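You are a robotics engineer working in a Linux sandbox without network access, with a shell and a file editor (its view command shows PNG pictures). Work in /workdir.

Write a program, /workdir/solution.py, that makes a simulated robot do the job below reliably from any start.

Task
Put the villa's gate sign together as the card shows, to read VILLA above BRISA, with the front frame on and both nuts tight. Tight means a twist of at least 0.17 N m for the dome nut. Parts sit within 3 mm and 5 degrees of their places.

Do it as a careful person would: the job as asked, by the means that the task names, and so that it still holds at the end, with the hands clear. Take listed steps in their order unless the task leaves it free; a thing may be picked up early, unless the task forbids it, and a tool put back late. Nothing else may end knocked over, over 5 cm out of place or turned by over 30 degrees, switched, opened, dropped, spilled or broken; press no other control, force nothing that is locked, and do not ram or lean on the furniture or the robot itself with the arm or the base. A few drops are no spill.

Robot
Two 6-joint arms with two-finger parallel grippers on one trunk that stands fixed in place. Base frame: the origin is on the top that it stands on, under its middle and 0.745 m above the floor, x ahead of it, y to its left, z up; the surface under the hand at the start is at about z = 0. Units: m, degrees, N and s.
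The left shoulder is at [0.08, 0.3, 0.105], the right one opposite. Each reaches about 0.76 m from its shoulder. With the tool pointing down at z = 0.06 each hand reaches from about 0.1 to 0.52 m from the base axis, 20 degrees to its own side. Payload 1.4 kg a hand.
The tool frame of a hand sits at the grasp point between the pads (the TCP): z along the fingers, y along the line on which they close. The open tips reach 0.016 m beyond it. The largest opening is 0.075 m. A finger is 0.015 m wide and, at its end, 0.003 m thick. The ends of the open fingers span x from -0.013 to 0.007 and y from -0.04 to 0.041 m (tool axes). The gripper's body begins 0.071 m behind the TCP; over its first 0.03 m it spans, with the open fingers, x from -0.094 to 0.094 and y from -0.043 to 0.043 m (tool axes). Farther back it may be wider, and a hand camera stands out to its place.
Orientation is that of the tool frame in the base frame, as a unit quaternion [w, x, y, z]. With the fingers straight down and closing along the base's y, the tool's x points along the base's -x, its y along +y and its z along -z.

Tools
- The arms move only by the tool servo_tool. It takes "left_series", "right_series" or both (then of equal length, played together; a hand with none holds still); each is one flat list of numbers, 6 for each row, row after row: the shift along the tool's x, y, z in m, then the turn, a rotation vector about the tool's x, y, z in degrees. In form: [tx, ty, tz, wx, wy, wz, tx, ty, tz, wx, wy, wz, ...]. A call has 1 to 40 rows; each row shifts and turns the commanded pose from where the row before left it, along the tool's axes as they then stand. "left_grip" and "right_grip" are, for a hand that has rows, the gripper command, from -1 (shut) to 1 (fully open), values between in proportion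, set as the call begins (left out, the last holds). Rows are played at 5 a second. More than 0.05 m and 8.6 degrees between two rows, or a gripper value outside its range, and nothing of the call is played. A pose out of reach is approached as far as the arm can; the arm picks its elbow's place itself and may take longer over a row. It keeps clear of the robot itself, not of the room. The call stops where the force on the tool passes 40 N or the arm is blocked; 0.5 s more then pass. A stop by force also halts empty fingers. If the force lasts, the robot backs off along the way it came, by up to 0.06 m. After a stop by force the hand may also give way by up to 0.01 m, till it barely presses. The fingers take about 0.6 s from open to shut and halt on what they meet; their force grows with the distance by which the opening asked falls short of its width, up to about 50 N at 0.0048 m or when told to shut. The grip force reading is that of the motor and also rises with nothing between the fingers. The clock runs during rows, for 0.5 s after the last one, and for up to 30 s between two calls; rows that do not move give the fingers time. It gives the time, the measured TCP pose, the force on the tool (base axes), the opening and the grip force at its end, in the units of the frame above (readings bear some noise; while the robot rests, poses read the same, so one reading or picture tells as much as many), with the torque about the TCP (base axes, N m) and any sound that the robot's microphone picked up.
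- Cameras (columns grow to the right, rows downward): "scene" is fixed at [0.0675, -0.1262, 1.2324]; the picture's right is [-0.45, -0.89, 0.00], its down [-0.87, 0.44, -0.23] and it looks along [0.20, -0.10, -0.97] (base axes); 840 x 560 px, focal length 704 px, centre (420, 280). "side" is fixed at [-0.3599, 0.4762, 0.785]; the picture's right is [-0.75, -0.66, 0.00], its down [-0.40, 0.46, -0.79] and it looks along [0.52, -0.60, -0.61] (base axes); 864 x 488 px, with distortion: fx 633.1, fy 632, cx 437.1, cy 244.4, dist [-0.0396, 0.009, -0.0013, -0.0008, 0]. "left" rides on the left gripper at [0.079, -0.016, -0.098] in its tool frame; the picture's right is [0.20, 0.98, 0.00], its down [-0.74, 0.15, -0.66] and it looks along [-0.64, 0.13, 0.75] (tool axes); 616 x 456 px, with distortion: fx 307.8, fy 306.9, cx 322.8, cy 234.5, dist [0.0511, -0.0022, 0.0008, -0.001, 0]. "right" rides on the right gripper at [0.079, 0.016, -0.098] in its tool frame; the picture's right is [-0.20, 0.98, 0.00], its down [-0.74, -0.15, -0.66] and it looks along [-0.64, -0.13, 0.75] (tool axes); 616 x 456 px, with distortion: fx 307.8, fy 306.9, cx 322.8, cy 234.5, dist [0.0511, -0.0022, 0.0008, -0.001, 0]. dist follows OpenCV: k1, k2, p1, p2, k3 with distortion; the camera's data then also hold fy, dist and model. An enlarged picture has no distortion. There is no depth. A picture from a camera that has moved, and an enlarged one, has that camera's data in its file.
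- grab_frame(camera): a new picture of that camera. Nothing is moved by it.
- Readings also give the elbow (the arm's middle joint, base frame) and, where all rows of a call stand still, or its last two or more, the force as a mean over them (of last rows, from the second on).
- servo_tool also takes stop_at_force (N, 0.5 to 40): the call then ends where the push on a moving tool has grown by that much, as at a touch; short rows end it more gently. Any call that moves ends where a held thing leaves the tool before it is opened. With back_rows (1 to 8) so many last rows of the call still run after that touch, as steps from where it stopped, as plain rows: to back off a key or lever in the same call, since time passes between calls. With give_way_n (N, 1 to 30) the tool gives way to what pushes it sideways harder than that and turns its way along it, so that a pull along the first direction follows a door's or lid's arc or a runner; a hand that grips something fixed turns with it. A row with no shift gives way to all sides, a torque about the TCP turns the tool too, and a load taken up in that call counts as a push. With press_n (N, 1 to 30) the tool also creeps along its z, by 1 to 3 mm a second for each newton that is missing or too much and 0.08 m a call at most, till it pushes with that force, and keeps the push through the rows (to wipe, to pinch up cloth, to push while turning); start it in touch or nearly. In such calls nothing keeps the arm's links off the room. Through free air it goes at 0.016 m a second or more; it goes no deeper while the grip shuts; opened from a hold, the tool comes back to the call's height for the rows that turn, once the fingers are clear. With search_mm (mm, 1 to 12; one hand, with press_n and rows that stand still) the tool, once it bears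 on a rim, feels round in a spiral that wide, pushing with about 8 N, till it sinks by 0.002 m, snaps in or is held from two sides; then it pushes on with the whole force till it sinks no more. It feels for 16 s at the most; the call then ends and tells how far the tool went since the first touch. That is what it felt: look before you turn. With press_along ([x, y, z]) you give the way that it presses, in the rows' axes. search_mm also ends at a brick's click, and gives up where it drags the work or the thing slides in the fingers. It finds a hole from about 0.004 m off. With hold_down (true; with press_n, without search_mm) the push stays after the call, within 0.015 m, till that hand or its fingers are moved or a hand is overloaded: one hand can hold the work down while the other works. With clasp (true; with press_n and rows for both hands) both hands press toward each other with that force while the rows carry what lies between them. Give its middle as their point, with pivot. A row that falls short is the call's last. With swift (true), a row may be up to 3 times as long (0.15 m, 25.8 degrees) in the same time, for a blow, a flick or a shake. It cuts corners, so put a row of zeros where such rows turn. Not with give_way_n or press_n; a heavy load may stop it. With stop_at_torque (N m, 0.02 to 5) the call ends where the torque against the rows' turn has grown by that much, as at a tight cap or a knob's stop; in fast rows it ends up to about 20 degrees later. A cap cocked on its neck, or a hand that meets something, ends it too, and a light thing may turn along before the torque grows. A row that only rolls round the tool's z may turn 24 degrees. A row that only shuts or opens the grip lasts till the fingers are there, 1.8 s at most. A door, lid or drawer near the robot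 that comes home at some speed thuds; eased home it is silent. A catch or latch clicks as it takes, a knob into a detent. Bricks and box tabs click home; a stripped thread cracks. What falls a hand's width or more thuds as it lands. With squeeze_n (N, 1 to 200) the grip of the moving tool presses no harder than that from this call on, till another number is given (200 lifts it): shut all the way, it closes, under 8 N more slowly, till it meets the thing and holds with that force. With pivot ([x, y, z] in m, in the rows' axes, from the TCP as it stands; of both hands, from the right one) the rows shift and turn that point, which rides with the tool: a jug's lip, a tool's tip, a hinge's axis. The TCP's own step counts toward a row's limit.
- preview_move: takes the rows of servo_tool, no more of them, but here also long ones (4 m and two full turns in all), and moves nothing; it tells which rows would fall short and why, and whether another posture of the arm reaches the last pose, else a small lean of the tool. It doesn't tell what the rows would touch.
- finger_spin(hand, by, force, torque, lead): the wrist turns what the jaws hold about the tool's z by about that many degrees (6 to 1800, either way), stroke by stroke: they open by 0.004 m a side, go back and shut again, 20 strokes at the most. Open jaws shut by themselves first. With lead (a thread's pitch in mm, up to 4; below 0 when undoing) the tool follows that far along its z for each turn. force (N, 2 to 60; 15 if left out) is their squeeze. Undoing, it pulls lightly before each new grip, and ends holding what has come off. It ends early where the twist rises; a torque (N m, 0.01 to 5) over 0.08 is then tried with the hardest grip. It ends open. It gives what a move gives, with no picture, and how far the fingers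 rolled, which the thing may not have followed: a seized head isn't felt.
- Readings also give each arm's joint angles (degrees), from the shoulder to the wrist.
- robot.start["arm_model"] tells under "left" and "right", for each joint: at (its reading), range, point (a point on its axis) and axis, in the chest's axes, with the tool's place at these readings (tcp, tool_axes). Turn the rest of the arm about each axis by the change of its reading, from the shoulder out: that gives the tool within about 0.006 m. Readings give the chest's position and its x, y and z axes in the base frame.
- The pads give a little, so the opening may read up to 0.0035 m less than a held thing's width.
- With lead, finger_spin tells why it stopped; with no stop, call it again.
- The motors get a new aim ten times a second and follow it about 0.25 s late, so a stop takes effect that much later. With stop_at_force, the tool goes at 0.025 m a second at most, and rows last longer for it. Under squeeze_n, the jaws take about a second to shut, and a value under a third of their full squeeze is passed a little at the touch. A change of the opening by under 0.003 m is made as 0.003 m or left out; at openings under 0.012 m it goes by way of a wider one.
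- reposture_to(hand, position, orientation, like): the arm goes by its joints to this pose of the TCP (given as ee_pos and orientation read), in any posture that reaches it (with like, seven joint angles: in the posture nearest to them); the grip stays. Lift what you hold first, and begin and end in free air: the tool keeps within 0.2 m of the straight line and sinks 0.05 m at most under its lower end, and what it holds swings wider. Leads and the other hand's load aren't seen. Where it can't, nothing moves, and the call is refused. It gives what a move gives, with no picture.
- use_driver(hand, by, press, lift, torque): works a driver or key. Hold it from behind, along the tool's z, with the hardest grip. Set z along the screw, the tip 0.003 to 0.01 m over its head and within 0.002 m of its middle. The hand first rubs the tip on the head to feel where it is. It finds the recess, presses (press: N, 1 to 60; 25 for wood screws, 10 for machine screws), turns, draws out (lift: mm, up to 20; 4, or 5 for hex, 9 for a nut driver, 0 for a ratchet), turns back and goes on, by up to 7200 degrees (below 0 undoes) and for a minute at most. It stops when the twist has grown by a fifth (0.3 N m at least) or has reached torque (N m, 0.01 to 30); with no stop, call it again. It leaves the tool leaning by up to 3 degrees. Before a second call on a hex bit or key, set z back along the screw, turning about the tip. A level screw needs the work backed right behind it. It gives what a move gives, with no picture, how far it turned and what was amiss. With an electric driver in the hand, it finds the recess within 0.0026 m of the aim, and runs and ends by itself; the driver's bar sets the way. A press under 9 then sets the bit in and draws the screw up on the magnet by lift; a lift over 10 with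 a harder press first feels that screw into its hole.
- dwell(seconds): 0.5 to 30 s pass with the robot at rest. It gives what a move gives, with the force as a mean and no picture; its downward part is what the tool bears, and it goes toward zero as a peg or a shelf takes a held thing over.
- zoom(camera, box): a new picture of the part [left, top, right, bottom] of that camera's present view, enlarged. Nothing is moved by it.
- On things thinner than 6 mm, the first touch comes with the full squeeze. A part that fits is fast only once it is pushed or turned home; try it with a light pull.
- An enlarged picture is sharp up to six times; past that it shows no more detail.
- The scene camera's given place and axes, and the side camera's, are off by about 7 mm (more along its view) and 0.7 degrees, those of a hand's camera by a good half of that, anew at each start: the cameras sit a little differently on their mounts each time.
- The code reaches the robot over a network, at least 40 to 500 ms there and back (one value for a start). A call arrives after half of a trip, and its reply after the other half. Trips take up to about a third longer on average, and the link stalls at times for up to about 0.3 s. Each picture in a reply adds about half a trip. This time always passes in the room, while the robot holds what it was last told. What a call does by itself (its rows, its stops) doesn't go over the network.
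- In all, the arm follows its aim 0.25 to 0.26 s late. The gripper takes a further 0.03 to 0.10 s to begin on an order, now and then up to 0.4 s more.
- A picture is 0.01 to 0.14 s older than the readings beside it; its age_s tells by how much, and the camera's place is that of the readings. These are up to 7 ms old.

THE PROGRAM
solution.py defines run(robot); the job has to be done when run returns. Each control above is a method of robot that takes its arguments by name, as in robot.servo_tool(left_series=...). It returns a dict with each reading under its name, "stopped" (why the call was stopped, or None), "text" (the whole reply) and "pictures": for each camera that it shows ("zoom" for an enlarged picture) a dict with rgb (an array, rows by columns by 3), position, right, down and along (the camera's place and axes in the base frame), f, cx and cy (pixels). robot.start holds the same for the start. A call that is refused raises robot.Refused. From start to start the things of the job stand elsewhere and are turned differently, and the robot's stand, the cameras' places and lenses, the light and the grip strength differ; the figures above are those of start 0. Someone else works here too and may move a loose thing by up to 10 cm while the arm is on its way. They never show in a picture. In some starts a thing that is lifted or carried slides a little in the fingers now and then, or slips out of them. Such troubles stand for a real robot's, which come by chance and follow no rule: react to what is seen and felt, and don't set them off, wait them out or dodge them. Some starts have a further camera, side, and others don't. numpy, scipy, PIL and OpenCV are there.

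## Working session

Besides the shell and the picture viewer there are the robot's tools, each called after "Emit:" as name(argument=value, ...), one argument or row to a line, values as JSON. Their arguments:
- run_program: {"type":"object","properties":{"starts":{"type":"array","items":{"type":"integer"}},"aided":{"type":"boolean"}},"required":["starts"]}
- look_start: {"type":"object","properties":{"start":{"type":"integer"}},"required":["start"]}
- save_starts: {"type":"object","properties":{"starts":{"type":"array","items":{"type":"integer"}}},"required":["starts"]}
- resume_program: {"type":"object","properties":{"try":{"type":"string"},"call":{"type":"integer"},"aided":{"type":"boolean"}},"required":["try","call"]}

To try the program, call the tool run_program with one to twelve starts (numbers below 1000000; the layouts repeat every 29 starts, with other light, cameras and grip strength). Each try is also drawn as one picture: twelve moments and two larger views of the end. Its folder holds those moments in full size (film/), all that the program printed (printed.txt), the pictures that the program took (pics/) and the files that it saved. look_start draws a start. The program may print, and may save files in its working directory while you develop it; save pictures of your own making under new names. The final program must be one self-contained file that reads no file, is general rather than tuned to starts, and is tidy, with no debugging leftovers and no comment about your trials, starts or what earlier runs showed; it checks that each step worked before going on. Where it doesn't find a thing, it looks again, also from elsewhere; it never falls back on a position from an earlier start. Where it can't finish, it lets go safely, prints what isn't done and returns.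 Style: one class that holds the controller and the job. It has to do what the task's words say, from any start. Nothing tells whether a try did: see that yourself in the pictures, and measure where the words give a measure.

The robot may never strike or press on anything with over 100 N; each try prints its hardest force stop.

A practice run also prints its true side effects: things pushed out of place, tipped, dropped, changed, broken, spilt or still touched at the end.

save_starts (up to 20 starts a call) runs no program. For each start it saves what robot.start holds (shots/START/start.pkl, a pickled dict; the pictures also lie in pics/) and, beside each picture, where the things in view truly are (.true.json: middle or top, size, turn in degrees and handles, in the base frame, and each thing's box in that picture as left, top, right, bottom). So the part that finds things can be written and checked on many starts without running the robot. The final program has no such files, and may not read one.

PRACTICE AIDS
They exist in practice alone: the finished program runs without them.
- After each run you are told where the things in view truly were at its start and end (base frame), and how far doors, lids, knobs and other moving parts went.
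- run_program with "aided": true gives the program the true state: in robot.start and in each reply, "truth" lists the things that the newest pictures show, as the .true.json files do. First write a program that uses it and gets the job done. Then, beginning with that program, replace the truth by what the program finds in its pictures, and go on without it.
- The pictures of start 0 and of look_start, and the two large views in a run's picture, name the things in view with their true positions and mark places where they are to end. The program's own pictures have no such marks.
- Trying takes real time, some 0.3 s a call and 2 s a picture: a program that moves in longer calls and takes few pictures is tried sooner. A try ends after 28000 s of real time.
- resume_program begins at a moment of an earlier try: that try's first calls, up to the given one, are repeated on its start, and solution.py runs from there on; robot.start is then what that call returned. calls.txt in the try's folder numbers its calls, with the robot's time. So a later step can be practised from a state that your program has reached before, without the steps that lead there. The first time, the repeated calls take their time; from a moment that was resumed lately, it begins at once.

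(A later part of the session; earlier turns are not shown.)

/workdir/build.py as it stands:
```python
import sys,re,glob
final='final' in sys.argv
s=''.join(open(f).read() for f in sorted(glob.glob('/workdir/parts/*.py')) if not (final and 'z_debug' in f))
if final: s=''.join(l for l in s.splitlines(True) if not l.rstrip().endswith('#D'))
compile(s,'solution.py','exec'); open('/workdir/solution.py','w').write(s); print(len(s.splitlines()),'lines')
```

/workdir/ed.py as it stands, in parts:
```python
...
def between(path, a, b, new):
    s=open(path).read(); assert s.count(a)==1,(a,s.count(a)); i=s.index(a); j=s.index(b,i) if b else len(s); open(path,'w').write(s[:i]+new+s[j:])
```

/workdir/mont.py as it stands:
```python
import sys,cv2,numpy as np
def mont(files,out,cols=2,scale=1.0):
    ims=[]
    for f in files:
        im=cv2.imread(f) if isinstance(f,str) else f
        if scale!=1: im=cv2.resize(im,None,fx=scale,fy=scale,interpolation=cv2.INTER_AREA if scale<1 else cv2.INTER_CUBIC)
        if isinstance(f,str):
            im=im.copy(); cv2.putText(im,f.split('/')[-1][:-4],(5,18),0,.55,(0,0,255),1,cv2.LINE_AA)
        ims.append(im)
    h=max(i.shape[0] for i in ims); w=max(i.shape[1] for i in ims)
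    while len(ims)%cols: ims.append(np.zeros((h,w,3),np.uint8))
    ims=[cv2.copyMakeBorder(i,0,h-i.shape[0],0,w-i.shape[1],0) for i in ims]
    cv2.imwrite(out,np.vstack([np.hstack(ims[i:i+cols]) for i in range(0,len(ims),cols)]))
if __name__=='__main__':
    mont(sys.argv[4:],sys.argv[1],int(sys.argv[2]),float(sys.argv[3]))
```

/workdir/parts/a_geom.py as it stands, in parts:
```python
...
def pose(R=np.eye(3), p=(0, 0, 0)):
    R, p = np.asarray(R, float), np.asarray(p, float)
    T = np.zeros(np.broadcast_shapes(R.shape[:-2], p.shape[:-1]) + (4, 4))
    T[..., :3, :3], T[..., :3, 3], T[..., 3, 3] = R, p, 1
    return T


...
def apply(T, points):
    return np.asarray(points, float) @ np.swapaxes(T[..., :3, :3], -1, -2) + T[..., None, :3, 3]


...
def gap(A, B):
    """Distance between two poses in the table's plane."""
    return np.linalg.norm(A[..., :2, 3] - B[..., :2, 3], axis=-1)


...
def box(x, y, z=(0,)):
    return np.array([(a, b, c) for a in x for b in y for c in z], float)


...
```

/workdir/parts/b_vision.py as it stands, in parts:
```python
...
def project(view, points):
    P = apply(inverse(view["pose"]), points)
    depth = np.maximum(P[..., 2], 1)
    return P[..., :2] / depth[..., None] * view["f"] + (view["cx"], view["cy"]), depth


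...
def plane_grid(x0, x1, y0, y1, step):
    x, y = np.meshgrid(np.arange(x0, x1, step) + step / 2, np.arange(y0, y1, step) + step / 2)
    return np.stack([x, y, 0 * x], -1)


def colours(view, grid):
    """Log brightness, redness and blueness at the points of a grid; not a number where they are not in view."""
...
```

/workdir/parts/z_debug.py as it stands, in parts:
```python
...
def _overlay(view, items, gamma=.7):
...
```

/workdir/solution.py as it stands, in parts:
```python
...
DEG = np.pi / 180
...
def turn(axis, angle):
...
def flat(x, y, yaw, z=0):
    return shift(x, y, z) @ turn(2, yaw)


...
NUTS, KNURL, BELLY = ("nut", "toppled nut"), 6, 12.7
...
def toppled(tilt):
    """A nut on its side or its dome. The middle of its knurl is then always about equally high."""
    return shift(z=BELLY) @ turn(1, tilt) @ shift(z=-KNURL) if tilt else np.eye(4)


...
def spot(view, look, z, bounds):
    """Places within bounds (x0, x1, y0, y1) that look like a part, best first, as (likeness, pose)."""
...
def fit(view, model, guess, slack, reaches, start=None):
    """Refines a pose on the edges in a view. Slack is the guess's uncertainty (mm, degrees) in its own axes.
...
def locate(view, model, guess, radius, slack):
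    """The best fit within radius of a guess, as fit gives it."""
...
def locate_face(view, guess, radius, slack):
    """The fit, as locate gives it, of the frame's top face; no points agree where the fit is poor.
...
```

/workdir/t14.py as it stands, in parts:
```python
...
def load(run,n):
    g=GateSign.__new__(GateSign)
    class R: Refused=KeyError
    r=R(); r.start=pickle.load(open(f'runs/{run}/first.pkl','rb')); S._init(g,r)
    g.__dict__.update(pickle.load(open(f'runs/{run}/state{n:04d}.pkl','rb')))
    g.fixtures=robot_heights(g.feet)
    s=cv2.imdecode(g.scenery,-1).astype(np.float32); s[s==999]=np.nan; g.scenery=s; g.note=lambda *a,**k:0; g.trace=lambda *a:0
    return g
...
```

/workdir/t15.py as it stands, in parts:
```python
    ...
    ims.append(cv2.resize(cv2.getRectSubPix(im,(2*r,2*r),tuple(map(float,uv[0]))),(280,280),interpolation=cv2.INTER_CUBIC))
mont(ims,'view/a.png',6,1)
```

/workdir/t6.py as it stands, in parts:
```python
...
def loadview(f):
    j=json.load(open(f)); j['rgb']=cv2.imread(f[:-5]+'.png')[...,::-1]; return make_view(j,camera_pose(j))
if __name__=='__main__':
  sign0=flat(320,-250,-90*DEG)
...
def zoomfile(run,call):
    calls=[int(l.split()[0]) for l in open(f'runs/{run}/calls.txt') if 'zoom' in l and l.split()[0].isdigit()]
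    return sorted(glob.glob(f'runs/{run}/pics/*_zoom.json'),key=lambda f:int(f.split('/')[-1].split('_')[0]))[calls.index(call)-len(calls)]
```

```bash
cd /workdir; python3 - <<'E'
import glob,re,numpy as np
rows=[]
for f in sorted(glob.glob('runs/0[45]*_start*/trace.txt')):
    for l in open(f):
        m=re.match(r'(\d+) \d+s upright ([\d.]+) (\d+) toppled ([\d.]+) (\d+) tilt (\d+) hole (-?[\d.]+|nan)',l)
        if m:
            n,s,c,s2,c2,t,h=map(float,m.groups()); rows.append((f.split('/')[1],n,s,c,s2,c2,t,h,s2*c2/max(s*c,1e-9)))
print(len(rows))
for r in rows:
    if r[7]>.25 or (r[8]>1.2 and r[6]>70 and r[4]>.55): print(r[0],*[round(x,2) for x in r[1:]])
E
```

```text
624
040_start10 413.0 0.91 62.0 0.78 72.0 177.0 0.36 1.0
040_start10 435.0 0.9 61.0 0.76 70.0 175.0 0.38 0.97
040_start10 593.0 0.87 59.0 0.77 71.0 175.0 0.37 1.07
040_start12 402.0 0.88 60.0 0.78 72.0 177.0 0.3 1.06
040_start12 577.0 0.87 59.0 0.79 73.0 176.0 0.32 1.12
040_start15 543.0 0.84 57.0 0.75 69.0 177.0 0.28 1.08
040_start15 677.0 0.88 60.0 0.74 68.0 178.0 0.3 0.95
040_start15 699.0 0.88 60.0 0.74 68.0 175.0 0.3 0.95
040_start16 442.0 0.82 56.0 0.82 75.0 174.0 0.35 1.34
040_start16 563.0 0.82 56.0 0.75 69.0 175.0 0.35 1.13
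040_start18 587.0 0.82 56.0 0.77 71.0 179.0 0.3 1.19
040_start18 609.0 0.88 60.0 0.77 71.0 179.0 0.32 1.04
040_start19 472.0 0.51 35.0 0.57 52.0 170.0 0.1 1.66
040_start19 513.0 0.53 36.0 0.63 58.0 177.0 0.01 1.92
040_start19 558.0 0.5 34.0 0.58 53.0 169.0 0.08 1.81
040_start19 602.0 0.51 35.0 0.59 54.0 177.0 0.01 1.78
040_start19 644.0 0.65 44.0 0.62 57.0 168.0 -0.0 1.24
040_start19 645.0 0.53 36.0 0.61 56.0 170.0 0.1 1.79
040_start19 690.0 0.5 34.0 0.59 54.0 176.0 0.03 1.87
040_start19 734.0 0.53 36.0 0.59 54.0 170.0 0.11 1.67
040_start19 774.0 0.51 35.0 0.59 54.0 171.0 0.09 1.78
040_start8 668.0 0.93 63.0 0.77 71.0 178.0 0.3 0.93
041_start19 446.0 0.51 35.0 0.66 61.0 170.0 0.09 2.26
041_start19 501.0 0.5 34.0 0.6 55.0 169.0 0.09 1.94
041_start19 524.0 0.5 34.0 0.57 52.0 177.0 0.03 1.74
041_start19 548.0 0.51 35.0 0.59 54.0 169.0 0.08 1.78
041_start19 569.0 0.56 38.0 0.64 59.0 169.0 0.08 1.77
042_start24 485.0 0.85 58.0 0.74 68.0 174.0 0.34 1.02
042_start24 598.0 0.82 56.0 0.78 72.0 177.0 0.31 1.22
042_start26 499.0 0.65 44.0 0.64 59.0 177.0 0.28 1.32
042_start26 523.0 0.87 59.0 0.75 69.0 176.0 0.3 1.01
042_start29 524.0 0.82 56.0 0.77 71.0 178.0 0.33 1.19
042_start30 480.0 0.85 58.0 0.77 71.0 176.0 0.34 1.11
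042_start30 616.0 0.9 61.0 0.78 72.0 177.0 0.33 1.02
042_start30 640.0 0.87 59.0 0.7 64.0 177.0 0.3 0.87
042_start38 442.0 0.71 48.0 0.8 74.0 178.0 0.26 1.74
042_start38 568.0 0.53 36.0 0.68 63.0 160.0 0.03 2.25
042_start42 21.0 0.65 44.0 0.65 60.0 132.0 -0.1 1.36
042_start42 160.0 0.65 44.0 0.65 60.0 177.0 0.14 1.36
042_start42 569.0 0.65 44.0 0.64 59.0 132.0 -0.1 1.32
042_start42 603.0 0.78 53.0 0.74 50.0 56.0 0.26 0.9
042_start42 619.0 0.57 39.0 0.64 59.0 178.0 0.14 1.7
042_start42 759.0 0.74 50.0 0.7 64.0 175.0 0.28 1.21
045_start26 691.0 0.68 46.0 0.68 63.0 175.0 0.31 1.37
045_start26 718.0 0.79 54.0 0.68 63.0 172.0 0.29 1.0
045_start26 761.0 0.87 59.0 0.73 67.0 178.0 0.3 0.95
045_start26 800.0 0.59 40.0 0.57 52.0 166.0 0.07 1.26
045_start26 1005.0 0.71 48.0 0.68 63.0 153.0 0.01 1.26
045_start26 1024.0 0.84 57.0 0.75 69.0 176.0 0.31 1.08
045_start26 1041.0 0.59 40.0 0.58 53.0 167.0 0.13 1.3
045_start26 1133.0 0.84 57.0 0.75 69.0 178.0 0.3 1.08
046_start1031 519.0 0.74 50.0 0.7 64.0 176.0 0.29 1.21
046_start1031 670.0 0.85 58.0 0.78 72.0 179.0 0.32 1.14
046_start2032 423.0 0.84 57.0 0.76 52.0 50.0 0.26 0.83
046_start2032 542.0 0.76 52.0 0.67 62.0 176.0 0.34 1.05
046_start2032 560.0 0.82 56.0 0.77 71.0 176.0 0.34 1.19
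046_start3036 422.0 0.84 57.0 0.74 68.0 172.0 0.29 1.05
046_start3036 548.0 0.88 60.0 0.75 69.0 178.0 0.28 0.98
046_start4040 386.0 0.82 56.0 0.78 72.0 172.0 0.31 1.22
046_start4040 524.0 0.5 34.0 0.71 65.0 170.0 0.12 2.71
046_start4040 553.0 0.76 52.0 0.71 65.0 172.0 0.32 1.17
046_start5055 435.0 0.87 59.0 0.68 63.0 172.0 0.26 0.83
046_start5055 453.0 0.94 64.0 0.79 73.0 177.0 0.31 0.96
046_start5055 582.0 0.63 43.0 0.72 49.0 40.0 0.26 1.3
046_start5055 605.0 0.91 62.0 0.8 74.0 177.0 0.34 1.05
046_start7074 405.0 0.88 60.0 0.82 75.0 178.0 0.32 1.16
046_start8075 605.0 0.76 52.0 0.72 66.0 178.0 0.27 1.2
048_start11603 409.0 0.88 60.0 0.8 74.0 178.0 0.31 1.12
048_start11603 545.0 0.69 47.0 0.82 75.0 175.0 0.34 1.9
048_start11603 635.0 0.76 52.0 0.74 50.0 57.0 0.29 0.94
048_start11633 613.0 0.68 46.0 0.71 65.0 176.0 0.28 1.48
048_start11663 617.0 0.5 34.0 0.66 61.0 145.0 -0.09 2.37
048_start11663 637.0 0.84 57.0 0.76 70.0 176.0 0.33 1.11
048_start11693 113.0 0.65 44.0 0.67 62.0 176.0 0.06 1.45
048_start11723 394.0 0.85 58.0 0.72 66.0 177.0 0.33 0.96
048_start11723 512.0 0.74 50.0 0.72 66.0 176.0 0.17 1.28
048_start11831 618.0 0.88 60.0 0.77 71.0 176.0 0.3 1.04
051_start11795 622.0 0.69 47.0 0.68 63.0 177.0 0.27 1.32
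052_start11759 477.0 0.93 63.0 0.79 73.0 175.0 0.28 0.98
052_start11759 630.0 0.53 36.0 0.76 70.0 178.0 0.3 2.79
052_start11795 467.0 0.71 48.0 0.64 59.0 176.0 0.28 1.11
052_start20018 495.0 0.87 59.0 0.76 52.0 57.0 0.28 0.77
052_start20049 431.0 0.88 60.0 0.73 67.0 177.0 0.33 0.93
052_start20049 453.0 0.78 53.0 0.7 64.0 170.0 0.33 1.08
052_start20049 584.0 0.79 54.0 0.65 60.0 172.0 0.28 0.91
052_start20049 611.0 0.82 56.0 0.74 68.0 176.0 0.32 1.1
052_start20080 392.0 0.91 62.0 0.77 71.0 179.0 0.33 0.97
052_start20080 414.0 0.84 57.0 0.68 63.0 179.0 0.29 0.89
052_start20112 468.0 0.66 45.0 0.71 65.0 177.0 0.31 1.55
052_start20112 589.0 0.78 53.0 0.72 66.0 173.0 0.33 1.15
052_start20112 611.0 0.84 57.0 0.74 68.0 175.0 0.29 1.05
052_start20143 462.0 0.76 52.0 0.73 67.0 177.0 0.29 1.24
052_start20143 583.0 0.71 48.0 0.73 67.0 158.0 0.14 1.44
052_start20173 565.0 0.88 60.0 0.77 71.0 177.0 0.32 1.04
052_start20173 587.0 0.84 57.0 0.71 65.0 178.0 0.27 0.96
052_start20206 22.0 0.59 40.0 0.6 55.0 143.0 -0.03 1.4
052_start20206 385.0 0.76 52.0 0.59 54.0 173.0 0.26 0.81
052_start20236 614.0 0.79 54.0 0.71 65.0 178.0 0.26 1.08
053_start20236 510.0 0.59 40.0 0.58 53.0 163.0 0.11 1.3
053_start20236 530.0 0.57 39.0 0.57 52.0 163.0 0.08 1.33
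053_start20236 550.0 0.53 36.0 0.59 40.0 91.0 0.03 1.24
054_start20236 607.0 0.74 50.0 0.72 66.0 175.0 0.29 1.28
```

```bash
cd /workdir; grep -c "toppled nut" runs/*/trace.txt | grep -v ":0"; grep -n "^def colours" -A14 parts/*.py; grep -n "^def toppled" -A8 parts/*.py; grep -n "NUT_PROFILE\|^KNURL\|BELLY =" parts/*.py | head; grep -n "^def make_view" -A22 parts/*.py
```

```text
runs/036_start20/trace.txt:19
runs/037_start23/trace.txt:48
runs/046_start4040/trace.txt:1
runs/052_start11759/trace.txt:2
parts/b_vision.py:248:def colours(view, grid):
parts/b_vision.py-249-    """Log brightness, redness and blueness at the points of a grid; not a number where they are not in view."""
parts/b_vision.py-250-    uv, depth = project(view, grid)
parts/b_vision.py-251-    blur = 0.4 * np.linalg.norm(grid[0, 1] - grid[0, 0]) * view["f"] / np.median(depth)
parts/b_vision.py-252-    image = cv2.GaussianBlur(view["image"], (0, 0), float(np.clip(blur, 0.3, 8)))
parts/b_vision.py-253-    image[view["hidden"] > 0] = np.nan
parts/b_vision.py-254-    return np.log(sample(image, uv, np.nan) + 12) @ TONES
parts/b_vision.py-255-
parts/b_vision.py-256-
parts/b_vision.py-257-def masked(view, blocks):
parts/b_vision.py-258-    """The view with convex blocks, given by their corners, left out of account."""
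parts/b_vision.py-259-    hidden = view["hidden"].copy()
parts/b_vision.py-260-    for block in blocks:
parts/b_vision.py-261-        uv, depth = project(view, block)
parts/b_vision.py-262-        if (depth > 1).any():
parts/b_vision.py:129:def toppled(tilt):
parts/b_vision.py-130-    """A nut on its side or its dome. The middle of its knurl is then always about equally high."""
parts/b_vision.py-131-    return shift(z=BELLY) @ turn(1, tilt) @ shift(z=-KNURL) if tilt else np.eye(4)
parts/b_vision.py-132-
parts/b_vision.py-133-
parts/b_vision.py-134-def nut_edges(eye, tilt=0):
parts/b_vision.py-135-    """The outline of a nut, and the rim of its hole where that faces the eye."""
parts/b_vision.py-136-    rest, angles = toppled(tilt), np.linspace(0, 2 * np.pi, 48, endpoint=False)
parts/b_vision.py-137-    body = apply(rest, np.vstack([arc((0, 0, z), radius, angles)[0] for radius, z in NUT_PROFILE]))
parts/b_vision.py:11:NUT_PROFILE = [(12, 0), (12.5, 0.5), (12.8, 1.6), (12.8, 9.8), (12.5, 11.3), (12, 11.8), (9.2, 15), (7.3, 16.6),
parts/b_vision.py:13:NUTS, KNURL, BELLY = ("nut", "toppled nut"), 6, 12.7
parts/b_vision.py:137:    body = apply(rest, np.vstack([arc((0, 0, z), radius, angles)[0] for radius, z in NUT_PROFILE]))
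parts/b_vision.py:224:def make_view(picture, T):
parts/b_vision.py-225-    """A picture with its lens and pose, cues that are low on blue, iron and brass, and a mask of what to ignore."""
parts/b_vision.py-226-    rgb = picture["rgb"].astype(np.float32)
parts/b_vision.py-227-    cues = rgb[..., 0] - rgb[..., 2], rgb.max(-1) - 0.4 * rgb.min(-1), np.log(rgb + 12) @ np.float32([-40, -80, 120])
parts/b_vision.py-228-    return {"image": rgb, "cues": np.dstack(cues), "hidden": np.zeros(rgb.shape[:2], np.uint8), "pose": T,
parts/b_vision.py-229-            "f": picture["f"], "cx": picture["cx"], "cy": picture["cy"]}
parts/b_vision.py-230-
parts/b_vision.py-231-
parts/b_vision.py-232-def project(view, points):
parts/b_vision.py-233-    P = apply(inverse(view["pose"]), points)
parts/b_vision.py-234-    depth = np.maximum(P[..., 2], 1)
parts/b_vision.py-235-    return P[..., :2] / depth[..., None] * view["f"] + (view["cx"], view["cy"]), depth
parts/b_vision.py-236-
parts/b_vision.py-237-
parts/b_vision.py-238-def sample(image, uv, outside=0):
parts/b_vision.py-239-    uv = (uv - 0.5).astype(np.float32)
parts/b_vision.py-240-    return cv2.remap(image, uv[..., 0], uv[..., 1], cv2.INTER_LINEAR, borderValue=(outside,) * 4)
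parts/b_vision.py-241-
parts/b_vision.py-242-
parts/b_vision.py-243-def plane_grid(x0, x1, y0, y1, step):
parts/b_vision.py-244-    x, y = np.meshgrid(np.arange(x0, x1, step) + step / 2, np.arange(y0, y1, step) + step / 2)
parts/b_vision.py-245-    return np.stack([x, y, 0 * x], -1)
parts/b_vision.py-246-
```

```bash
cd /workdir; cmp solution.py keep/v10_final.py && echo same; cat > /tmp/t.py <<'E'
from t6 import *
import re,pickle,random
from multiprocessing import Pool
def zooms(run):
    calls=[int(l.split()[0]) for l in open(f'runs/{run}/calls.txt') if 'zoom' in l and l.split()[0].isdigit()]
    fs=sorted(glob.glob(f'runs/{run}/pics/*_zoom.json'),key=lambda f:int(f.split('/')[-1].split('_')[0]))
    return dict(zip(calls[::-1],fs[::-1]))
items=[]
for f in sorted(glob.glob('runs/04[0-9]_start*/trace.txt')+glob.glob('runs/052_start*/trace.txt')):
    run=f.split('/')[1]; Z=zooms(run)
    for l in open(f):
        m=re.match(r'(\d+) \d+s upright ([\d.]+) (\d+) toppled',l)
        if m and int(m[1]) in Z and float(m[2])>.45: items.append(('up',Z[int(m[1])]))
for n in (742,743,749,753,757,761,765,769,773,777,781,785,790,794): items.append(('top',f'runs/055_start755939/pics/{n}_zoom.json'))
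def work(it):
    lab,f=it; v=loadview(f); h,w=v['image'].shape[:2]
    ray=v['pose'][:3,:3]@np.array([(w/2-v['cx'])/v['f'],(h/2-v['cy'])/v['f'],1]); e=v['pose'][:3,3]; c=e+ray*(0-e[2])/ray[2]
    if lab=='top': c=np.array([435,138,0])
    near=e[2]<500
    pl=spot(v,'nut',0,np.repeat(c[:2],2)+np.array([-1,1,-1,1])*(30 if near else 20))
    if not pl: return None
    T,sh,n=locate(v,nut_edges,pl[0][1],9,(6,6,.15,.01,.01,.01))
    fits=[locate(v,nut_edges,T@turn(2,yaw*DEG)@toppled(tilt*DEG),6,(4,4,4,20,20,0.01)) for tilt in (90,130,165) for yaw in range(0,360,45)]
    return lab,f,near,(T,sh,n),fits
if __name__=='__main__':
    print(len(items))
    with Pool(4) as p: R=[r for r in p.map(work,items) if r]
    pickle.dump(R,open('/tmp/nuts.pkl','wb')); print(len(R))
E
export PYTHONPATH=.:$PYTHONPATH; nproc; OMP_NUM_THREADS=1 OPENBLAS_NUM_THREADS=1 timeout 560 python3 /tmp/t.py
```

```text
same
2
567
560
```

```bash
cd /workdir; cat > /tmp/u.py <<'E'
from t6 import *
import pickle
R=pickle.load(open('/tmp/nuts.pkl','rb'))
def ring(view,T):
    angles=np.linspace(0,2*np.pi,24,endpoint=False)
    radii=np.arange(1,7.1,.4)
    best=0
    grid=np.stack([np.outer(angles*0+1,radii)*np.cos(angles)[:,None],np.outer(angles*0+1,radii)*np.sin(angles)[:,None],np.zeros((24,len(radii)))],-1)
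    out=[]
    for off in box((-1.4,-.7,0,.7,1.4),(-1.4,-.7,0,.7,1.4)):
        L=colours(view,apply(T,grid+off))[...,0]
        g=np.abs(np.diff(L,axis=1))
        out.append(np.median(g[:,2:8].max(1))-np.median(g[:,9:].max(1)))
    return max(out)
def rough(view,T):
    face=plane_grid(-7,7,-7,7,.4); L=colours(view,apply(T,face))[...,0]; r=np.linalg.norm(face,axis=-1)
    g=np.hypot(*np.gradient(L))
    return np.mean(g[(r>1.8)&(r<4)])/(np.mean(g[r>5])+.005)
rows=[]
for lab,f,near,(U,sh,n),fits in R:
    v=loadview(f)
    T,s2,n2=max(fits,key=lambda result: result[1]*result[2]*(1.3 if abs(result[0][2,2])<0.15 else 1))
    face=plane_grid(-7,7,-7,7,1); light,radii=colours(v,apply(T,face))[...,0],np.linalg.norm(face,axis=-1)
    hole=np.median(light[radii>4.5])-np.median(light[radii<2.2])
    rows.append((lab,f[5:-10],near,sh,s2*n2/max(sh*n,1e-6),np.arccos(T[2,2])/DEG,hole,ring(v,T),rough(v,T)))
for near in (True,False):
    up=np.array([r[3:] for r in rows if r[0]=='up' and r[2]==near and r[5]>70])
    print(near,len(up)); print(np.nanpercentile(up,[0,5,50,90,95,99,100],axis=0))
for r in rows:
    if r[0]=='top' or (r[5]>70 and (r[7]>.07 or r[8]>2)): print(r[:3],np.round(r[3:],2))
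E
export PYTHONPATH=.:$PYTHONPATH; timeout 560 python3 /tmp/u.py | tail -70
```

```text
True 128
[[  0.22   0.74  83.05  -0.23  -0.     0.19]
 [  0.32   0.9   94.13  -0.07   0.01   0.64]
 [  0.59   1.64 174.45   0.26   0.03   1.46]
 [  0.83   4.26 177.46   0.33   0.04   1.86]
 [  0.85   5.65 178.39   0.34   0.04   1.92]
 [  0.89   7.8  178.93   0.36   0.05   2.  ]
 [  0.9    8.65 179.02   0.37   0.14   2.02]]
False 298
[[  0.47   0.6   81.64  -0.1   -0.01   0.23]
 [  0.53   0.75  87.37  -0.05   0.     0.41]
 [  0.73   0.96 146.03   0.03   0.01   0.78]
 [  0.85   1.24 176.22   0.1    0.03   1.12]
 [  0.88   1.47 177.08   0.14   0.03   1.41]
 [  0.9    2.01 178.76   0.19   0.04   1.53]
 [  0.97   2.36 178.94   0.29   0.06   1.76]]
('up', '045_start26/pics/776', np.True_) [  0.75   1.31 172.87   0.32   0.04   2.01]
('up', '045_start26/pics/1202', np.True_) [  0.82   1.06 173.22   0.32   0.04   2.02]
('up', '046_start4040/pics/584', np.True_) [ 0.24  7.22 83.7  -0.05  0.14  1.47]
('top', '055_start755939/pics/742', np.False_) [  0.56   2.3  152.91   0.31   0.32   7.12]
('top', '055_start755939/pics/743', np.False_) [  0.59   1.89 153.23   0.26   0.29   7.38]
('top', '055_start755939/pics/749', np.True_) [  0.24  16.24 156.59   0.9    0.46  20.81]
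('top', '055_start755939/pics/753', np.True_) [  0.56   2.16 136.44   0.04   0.2    2.59]
('top', '055_start755939/pics/757', np.True_) [  0.32   9.05 156.92   0.52   0.43  12.45]
('top', '055_start755939/pics/761', np.True_) [  0.6    1.86 149.62   0.15   0.29   5.33]
('top', '055_start755939/pics/765', np.True_) [  0.29  10.67 156.76   0.83   0.45  20.  ]
('top', '055_start755939/pics/769', np.True_) [  0.56   2.03 157.86   0.1    0.23   5.85]
('top', '055_start755939/pics/773', np.True_) [  0.34   7.04 155.11   0.36   0.43   8.73]
('top', '055_start755939/pics/777', np.True_) [  0.72   1.38 162.03   0.13   0.25   4.48]
('top', '055_start755939/pics/781', np.True_) [  0.4    5.4  155.56   0.65   0.37  16.63]
('top', '055_start755939/pics/785', np.True_) [  0.53   1.78 109.49   0.01   0.01   0.83]
('top', '055_start755939/pics/790', np.True_) [  0.49   3.05 153.36   0.23   0.34   6.79]
('top', '055_start755939/pics/794', np.True_) [ 0.62  1.05 92.5  -0.43  0.34  2.68]
```

```bash
cd /workdir; cat > /tmp/e.py <<'E'
from ed import *
between(B,'def locate_toppled(view, guess):','def locate_face(','''def toppled_odds(view, T):
    """How much a fit of a nut that is not upright counts against an upright one that suits the outline as well.

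    A face that is turned to the camera has to show the sharp rim of its hole.
    """
    ray = (T - view["pose"])[:3, 3]
    if T[2, 2] > 0.35:
        return 0
    if T[:3, 2] @ ray < 0.4 * np.linalg.norm(ray):
        return 0.8 if T[2, 2] > -0.25 else 0.4
    face = plane_grid(-7, 7, -7, 7, 0.4)
    contrast, radii = np.hypot(*np.gradient(colours(view, apply(T, face))[..., 0])), np.linalg.norm(face, axis=-1)
    rim = contrast[np.abs(radii - 2.9) < 1.1].mean() / (contrast[radii > 5].mean() + 0.005)
    return 2 if rim > 4.5 else 1 if rim > 2.8 else 0.2


def locate_toppled(view, guess):
    """The best fit of a nut that is not upright, as locate gives it, with its tilt and its odds."""
    fits = [locate(view, nut_edges, guess @ turn(2, yaw * DEG) @ toppled(tilt * DEG), 6, (4, 4, 4, 20, 20, 0.01))
            for tilt in (90, 130, 165) for yaw in range(0, 360, 45)]
    T, share, count, odds = max([(*fit, toppled_odds(view, fit[0])) for fit in fits], key=lambda fit: np.prod(fit[1:]))
    x, y, z = apply(T, [(0, 0, KNURL)])[0]
    return flat(x, y, np.arctan2(T[1, 2], T[0, 2]), z - BELLY), share, count, np.arccos(T[2, 2]), odds


''')
between(D,'            *other, angle, hole = locate_toppled(view, T)','                kind, tilt, (T, share, count) = "toppled nut"','''            *other, angle, odds = locate_toppled(view, T)
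            self.trace(f"upright {share:.2f} {count} toppled {other[1]:.2f} {other[2]} tilt {angle / DEG:.0f} odds {odds:.2f}")  #D
            if odds * other[1] * other[2] > share * count:
''')
E
export PYTHONPATH=.:$PYTHONPATH; cat ed.py; python3 /tmp/e.py; python3 build.py; grep -n "def locate_toppled" -B18 -A14 solution.py; grep -n "locate_toppled(view, T)" -B3 -A7 solution.py
```

```text
A,B,C,D=['/workdir/parts/'+f for f in ('a_geom.py','b_vision.py','c_grasp.py','d_class.py')]
def sub(path, old, new):
    s=open(path).read(); assert s.count(old)==1, (path, s.count(old), old[:70]); open(path,'w').write(s.replace(old,new))
def between(path, a, b, new):
    s=open(path).read(); assert s.count(a)==1,(a,s.count(a)); i=s.index(a); j=s.index(b,i) if b else len(s); open(path,'w').write(s[:i]+new+s[j:])
1928 lines
514-
515-
516-def toppled_odds(view, T):
517-    """How much a fit of a nut that is not upright counts against an upright one that suits the outline as well.
518-
519-    A face that is turned to the camera has to show the sharp rim of its hole.
520-    """
521-    ray = (T - view["pose"])[:3, 3]
522-    if T[2, 2] > 0.35:
523-        return 0
524-    if T[:3, 2] @ ray < 0.4 * np.linalg.norm(ray):
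525-        return 0.8 if T[2, 2] > -0.25 else 0.4
526-    face = plane_grid(-7, 7, -7, 7, 0.4)
527-    contrast, radii = np.hypot(*np.gradient(colours(view, apply(T, face))[..., 0])), np.linalg.norm(face, axis=-1)
528-    rim = contrast[np.abs(radii - 2.9) < 1.1].mean() / (contrast[radii > 5].mean() + 0.005)
529-    return 2 if rim > 4.5 else 1 if rim > 2.8 else 0.2
530-
531-
532:def locate_toppled(view, guess):
533-    """The best fit of a nut that is not upright, as locate gives it, with its tilt and its odds."""
534-    fits = [locate(view, nut_edges, guess @ turn(2, yaw * DEG) @ toppled(tilt * DEG), 6, (4, 4, 4, 20, 20, 0.01))
535-            for tilt in (90, 130, 165) for yaw in range(0, 360, 45)]
536-    T, share, count, odds = max([(*fit, toppled_odds(view, fit[0])) for fit in fits], key=lambda fit: np.prod(fit[1:]))
537-    x, y, z = apply(T, [(0, 0, KNURL)])[0]
538-    return flat(x, y, np.arctan2(T[1, 2], T[0, 2]), z - BELLY), share, count, np.arccos(T[2, 2]), odds
539-
540-
541-def locate_face(view, guess, radius, slack):
542-    """The fit, as locate gives it, of the frame's top face; no points agree where the fit is poor.
543-
544-    Against shadows and other iron that face stands out only by its own grey, which is sought along its long bars.
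545-    """
546-    image, greys = np.log(view["image"] + 12), []
1069-        model = self.model({"kind": kind})  #D
1070-        tilt = 0
1071-        if kind == "nut":
1072:            *other, angle, odds = locate_toppled(view, T)
1073-            self.trace(f"upright {share:.2f} {count} toppled {other[1]:.2f} {other[2]} tilt {angle / DEG:.0f} odds {odds:.2f}")  #D
1074-            if odds * other[1] * other[2] > share * count:
1075-                kind, tilt, (T, share, count) = "toppled nut", angle, other
1076-                model = self.model({"kind": kind, "tilt": tilt})  #D
1077-        letter, lead, likeness = read_letter(view, T) if kind == "tile" else (None, 1, 1)
1078-        self.note(f"seen {look} {letter} {v6(T)} share {share:.2f} {count} letter {likeness:.2f} {lead:.2f}", view, [(model, T)])  #D
1079-        if share < 0.4 or count < (60 if kind == "frame" else 25) or likeness < 0.55 or lead < 0.05:
```

```bash
cd /workdir; grep -h "toppled nut\|upright" runs/036_start20/trace.txt | cut -c1-130 | head -40; echo; grep -h "toppled nut\|upright" runs/037_start23/trace.txt | cut -c1-130 | head -70
```

```text
615 896s upright 0.60 41 toppled 0.75 69 tilt 155 hole 0.62
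616 896s upright 0.90 61 toppled 0.91 62 tilt 46 hole 0.03
616 896s == toppled nut None at [ 214.    2.    0. -125.] right cost 7.3 grasp 25.5 3.4 to None
621 909s [396] sight toppled nut moved [-1.99 -1.55  3.83  0.    0.    5.29] 0.71 48
623 912s [397] sight toppled nut moved [ 0.24 -0.5  -0.24  0.    0.    0.22] 0.76 52
628 919s [400] hold toppled nut changed [-0.76  0.01  0.03 -0.    0.   -4.21] 0.41 17
639 943s upright 0.54 37 toppled 0.90 61 tilt 139 hole -0.02
640 943s upright 0.88 60 toppled 0.87 59 tilt 44 hole 0.04
640 943s == toppled nut None at [265. -73.   0. 125.] left cost 2.8 grasp 25.5 1.0 to None
642 943s == toppled nut None at [265. -73.   0. 125.] right cost 2.8 grasp 25.5 1.0 to None
647 958s [407] sight toppled nut moved [  0.47  -0.28   0.02  -0.    -0.   -10.98] 0.35 32
653 969s upright 0.57 39 toppled 0.91 62 tilt 139 hole -0.11
654 969s upright 0.90 61 toppled 0.74 68 tilt 136 hole 0.01
654 969s == toppled nut None at [265. -73.   0. 125.] right cost 3.3 grasp 25.5 1.0 to None
659 982s [413] sight toppled nut moved [ 1.83  0.68  0.   -0.    0.   -4.49] 0.43 29
665 992s upright 0.53 36 toppled 0.91 62 tilt 139 hole -0.11
666 992s upright 0.88 60 toppled 0.87 59 tilt 45 hole 0.03
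666 992s == toppled nut None at [265. -73.   0. 125.] left cost 7.4 grasp 25.5 3.4 to None
668 992s == toppled nut None at [265. -73.   0. 125.] right cost 7.7 grasp 25.5 3.4 to None
673 1007s [420] sight toppled nut moved [  0.09   0.1    0.92  -0.    -0.   -11.34] 0.32 29
679 1018s upright 0.51 35 toppled 0.93 63 tilt 139 hole -0.11
680 1018s upright 0.85 58 toppled 0.87 59 tilt 44 hole 0.03
680 1018s == toppled nut None at [265. -73.   0. 125.] right cost 9.8 grasp 25.5 3.4 to None
685 1031s [426] sight toppled nut moved [ 0.93  0.98 -0.13 -0.    0.   -1.39] 0.63 43
687 1034s [427] sight toppled nut moved [ 0.28  0.78 -0.56  0.    0.    0.06] 0.60 41
689 1036s [428] sight toppled nut moved [ 0.26 -0.27  0.4   0.   -0.    0.21] 0.59 40
691 1038s [429] sight toppled nut moved [ 0.05  0.09 -0.02 -0.    0.   -0.01] 0.59 40
693 1040s [430] sight toppled nut moved [-0.04 -0.05 -0.09 -0.    0.   -0.07] 0.57 39
698 1047s [433] hold toppled nut changed [-0.26  0.03  1.73  0.   -0.    8.32] 0.80 32
709 1068s upright 0.71 48 toppled 0.62 57 tilt 123 hole -0.01
710 1068s upright 0.85 58 toppled 0.88 60 tilt 44 hole 0.03

25 15s upright 0.84 57 toppled 0.67 62 tilt 174 hole 0.21
26 15s upright 0.69 47 toppled 0.57 52 tilt 175 hole 0.22
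507 866s upright 0.84 57 toppled 0.68 63 tilt 175 hole 0.19
508 866s upright 0.68 46 toppled 0.61 56 tilt 174 hole 0.22
598 1037s upright 0.81 55 toppled 0.68 63 tilt 176 hole 0.19
599 1037s upright 0.71 48 toppled 0.62 57 tilt 177 hole 0.20
608 1053s upright 0.88 60 toppled 0.74 68 tilt 174 hole 0.10
609 1053s upright 0.71 48 toppled 0.62 42 tilt 96 hole -0.12
700 1226s upright 0.85 58 toppled 0.70 64 tilt 175 hole 0.17
701 1226s upright 0.68 46 toppled 0.60 55 tilt 176 hole 0.23
795 1406s upright 0.88 60 toppled 0.70 64 tilt 173 hole 0.19
796 1406s upright 0.69 47 toppled 0.62 42 tilt 90 hole -0.07
883 1575s upright 0.84 57 toppled 0.81 55 tilt 52 hole 0.13
884 1575s upright 0.75 51 toppled 0.62 42 tilt 90 hole -0.08
975 1749s upright 0.82 56 toppled 0.71 65 tilt 175 hole 0.20
976 1749s upright 0.75 51 toppled 0.63 58 tilt 176 hole 0.21
1040 1874s upright 0.82 56 toppled 0.73 67 tilt 174 hole 0.20
1041 1874s upright 0.74 50 toppled 0.58 53 tilt 175 hole 0.18
1060 1915s upright 0.87 59 toppled 0.71 48 tilt 88 hole -0.04
1061 1915s upright 0.69 47 toppled 0.62 42 tilt 90 hole -0.08
1157 2089s upright 0.87 59 toppled 0.73 67 tilt 175 hole 0.20
1158 2089s upright 0.68 46 toppled 0.62 42 tilt 96 hole -0.12
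1213 2199s upright 0.87 59 toppled 0.72 66 tilt 175 hole 0.19
1214 2199s upright 0.54 37 toppled 0.84 57 tilt 94 hole 0.08
1214 2199s == toppled nut None at [ 374.  262.    0. -141.] left cost 7.4 grasp 25.5 3.4 to None
1218 2211s [521] sight toppled nut moved [-1.18  0.39  0.02  0.   -0.    1.14] 0.91 62
1220 2214s [522] sight toppled nut moved [ 0.35 -0.05 -0.06 -0.   -0.    0.07] 0.81 55
1225 2222s [525] hold toppled nut changed [-1.97  0.27  0.08  0.   -0.    3.23] 0.81 21
1235 2242s [527] sight toppled nut moved [18.34 -7.82 -0.    0.   -0.    4.4 ] 0.06 4
1240 2249s upright 0.69 47 toppled 0.64 59 tilt 178 hole 0.46
1241 2249s upright 0.79 54 toppled 0.71 65 tilt 176 hole 0.18
1241 2249s == toppled nut None at [ 341.  280.    0. -160.] left cost 33.5 grasp 25.5 0.0 to [345. 295. 120.]
1245 2262s [533] sight toppled nut moved [-0.99 -1.15 -0.02  0.   -0.    1.9 ] 0.72 66
1247 2264s [534] sight toppled nut moved [ 0.01  0.25  0.06  0.    0.   -0.02] 0.76 70
1249 2267s [535] sight toppled nut moved [ 0.02  0.04  0.05 -0.    0.   -0.  ] 0.66 61
1261 2292s [539] sight toppled nut moved [-17.67 -11.83   0.     0.    -0.    -0.23] 0.04 3
1267 2302s upright 0.65 44 toppled 0.67 62 tilt 177 hole 0.46
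1268 2302s upright 0.84 57 toppled 0.71 65 tilt 174 hole 0.20
1268 2302s == toppled nut None at [ 341.  281.    0. -147.] left cost 33.5 grasp 25.5 0.0 to [345. 295. 120.]
1272 2314s [545] sight toppled nut moved [-1.53 -0.48 -0.03 -0.    0.   -4.97] 0.73 67
1274 2317s [546] sight toppled nut moved [ 0.19  0.11  0.09 -0.    0.   -0.04] 0.76 70
1276 2320s [547] sight toppled nut moved [ 0.3  -0.06  0.12 -0.    0.   -0.03] 0.74 68
1281 2328s [550] hold toppled nut changed [-1.61  0.1   0.22 -0.    0.   -0.53] 0.62 40
1288 2343s [551] sight toppled nut moved [ 0.07 -0.06  0.1  -0.    0.    1.14] 0.76 70
1288 2343s == toppled nut None at [347. 293.   0. 121.] left cost 24.0 grasp 25.5 11.7 to None
1292 2352s [553] sight toppled nut moved [-1.06 -0.72  0.    0.    0.    4.26] 0.64 59
1294 2355s [554] sight toppled nut moved [ 0.13 -0.21 -0.18  0.    0.    0.05] 0.59 54
1296 2357s [555] sight toppled nut moved [-0.01 -0.05 -0.11  0.    0.    0.02] 0.64 59
1301 2365s [558] hold toppled nut changed [ 0.66  0.28 -0.08  0.    0.    4.26] 0.52 36
1314 2397s upright 0.78 53 toppled 0.67 62 tilt 174 hole 0.20
1315 2397s upright 0.49 33 toppled 0.68 46 tilt 85 hole 0.07
1315 2397s == toppled nut None at [ 173. -121.    0.  -91.] right cost 13.4 grasp 25.5 3.4 to None
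1320 2413s [564] sight toppled nut moved [ 1.46 -1.66  0.01  0.    0.    1.85] 0.85 58
1322 2416s [565] sight toppled nut moved [-0.05 -0.46 -0.02  0.    0.   -0.01] 0.78 53
1324 2418s [566] sight toppled nut moved [-0.55  0.3   0.06  0.    0.   -0.12] 0.71 44
1329 2426s [569] hold toppled nut changed [-0.05 -0.23 -0.03 -0.    0.   -1.97] 0.89 24
1341 2454s upright 0.85 58 toppled 0.74 68 tilt 175 hole 0.19
1342 2454s upright 0.46 31 toppled 0.64 59 tilt 168 hole 0.07
1342 2454s == toppled nut None at [ 222. -151.    0.  -33.] right cost 19.0 grasp 25.5 9.0 to None
1346 2468s [575] sight toppled nut moved [ 0.42 -4.4   0.    0.   -0.    2.31] 0.21 19
1346 2468s SETBACK the toppled nut is not where it was
1351 2476s upright 0.84 57 toppled 0.72 66 tilt 171 hole 0.09
1352 2476s upright 0.44 30 toppled 0.63 58 tilt 168 hole 0.07
1352 2476s == toppled nut None at [ 222. -151.    0.  -28.] right cost 26.2 grasp 25.5 0.0 to [ 225. -155.  120.]
1356 2491s [582] sight toppled nut moved [-3.38 -0.72 -0.01 -0.    0.   -0.96] 0.53 49
1358 2493s [583] sight toppled nut moved [-0.72 -0.62 -0.02  0.   -0.   -0.  ] 0.25 23
1358 2493s SETBACK the toppled nut is not where it was
1364 2505s upright 0.88 60 toppled 0.73 67 tilt 174 hole 0.19
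1365 2505s upright 0.49 33 toppled 0.63 58 tilt 170 hole 0.07
1365 2505s == toppled nut None at [ 222. -151.    0.  -74.] right cost 26.2 grasp 25.5 0.0 to [ 255. -155.  150.]
```

```bash
cd /workdir; cat > /tmp/v.py <<'E'
from t6 import *
import pickle,re
from multiprocessing import Pool
from mont import mont
def zooms(run):
    calls=[int(l.split()[0]) for l in open(f'runs/{run}/calls.txt') if 'zoom' in l and l.split()[0].isdigit()]
    fs=sorted(glob.glob(f'runs/{run}/pics/*_zoom.json'),key=lambda f:int(f.split('/')[-1].split('_')[0]))
    return dict(zip(calls[::-1],fs[::-1]))
def work(f):
    v=loadview(f); h,w=v['image'].shape[:2]
    ray=v['pose'][:3,:3]@np.array([(w/2-v['cx'])/v['f'],(h/2-v['cy'])/v['f'],1]); e=v['pose'][:3,3]; c=e+ray*(0-e[2])/ray[2]
    near=e[2]<500
    pl=spot(v,'nut',0,np.repeat(c[:2],2)+np.array([-1,1,-1,1])*(30 if near else 90))
    if not pl: return None
    pl=sorted(pl[:2],key=lambda p:gap(p[1],pose(p=c))) if not near else pl
    T,sh,n=locate(v,nut_edges,pl[0][1],9,(6,6,4 if near else .15,.01,.01,.01))
    U,s2,n2,tilt,odds=locate_toppled(v,T)
    top=odds*s2*n2>sh*n
    im=S._overlay(v,[(partial(nut_edges,tilt=tilt),U) if top else (nut_edges,T)])
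    uv,d=project(v,apply(T,[(0,0,10)])); r=int(24*v['f']/d[0]); x,y=uv[0].astype(int)
    im=cv2.resize(cv2.copyMakeBorder(im,r,r,r,r,0)[max(y,0):y+2*r,max(x,0):x+2*r],(200,200))
    cv2.putText(im,f"{f.split('/')[1][:3]} {f.split('/')[-1][:-10]} {'T%.0f'%(tilt/DEG) if top else 'UP'}",(2,14),0,.5,(255,255,255),1,cv2.LINE_AA)
    cv2.putText(im,f"o{odds} r{s2*n2/max(sh*n,1e-3):.2f} s{sh:.2f}",(2,194),0,.5,(255,255,255),1,cv2.LINE_AA)
    return f,top,tilt,odds,s2*n2/max(sh*n,1e-3),sh,im
if __name__=='__main__':
    items=[]
    for run,lo in (('036_start20',610),('037_start23',1214)):
        Z=zooms(run)
        for l in open(f'runs/{run}/trace.txt'):
            m=re.match(r'(\d+) \d+s (upright .* toppled|\[\d+\] sight toppled nut)',l)
            if m and int(m[1])>=lo and int(m[1]) in Z and not ('upright 0.8' in l or 'upright 0.9' in l): items.append(Z[int(m[1])])
    items+=[f'runs/055_start755939/pics/{n}_zoom.json' for n in (742,743,749,753,757,761,765,769,773,777,781,785,790,794)]
    with Pool(2) as p: R=[r for r in p.map(work,items) if r]
    mont([r[-1] for r in R],'view/a.png',10); print(len(R))
E
export PYTHONPATH=.:$PYTHONPATH; OMP_NUM_THREADS=1 OPENBLAS_NUM_THREADS=1 timeout 560 python3 /tmp/v.py
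```

```text
66
```

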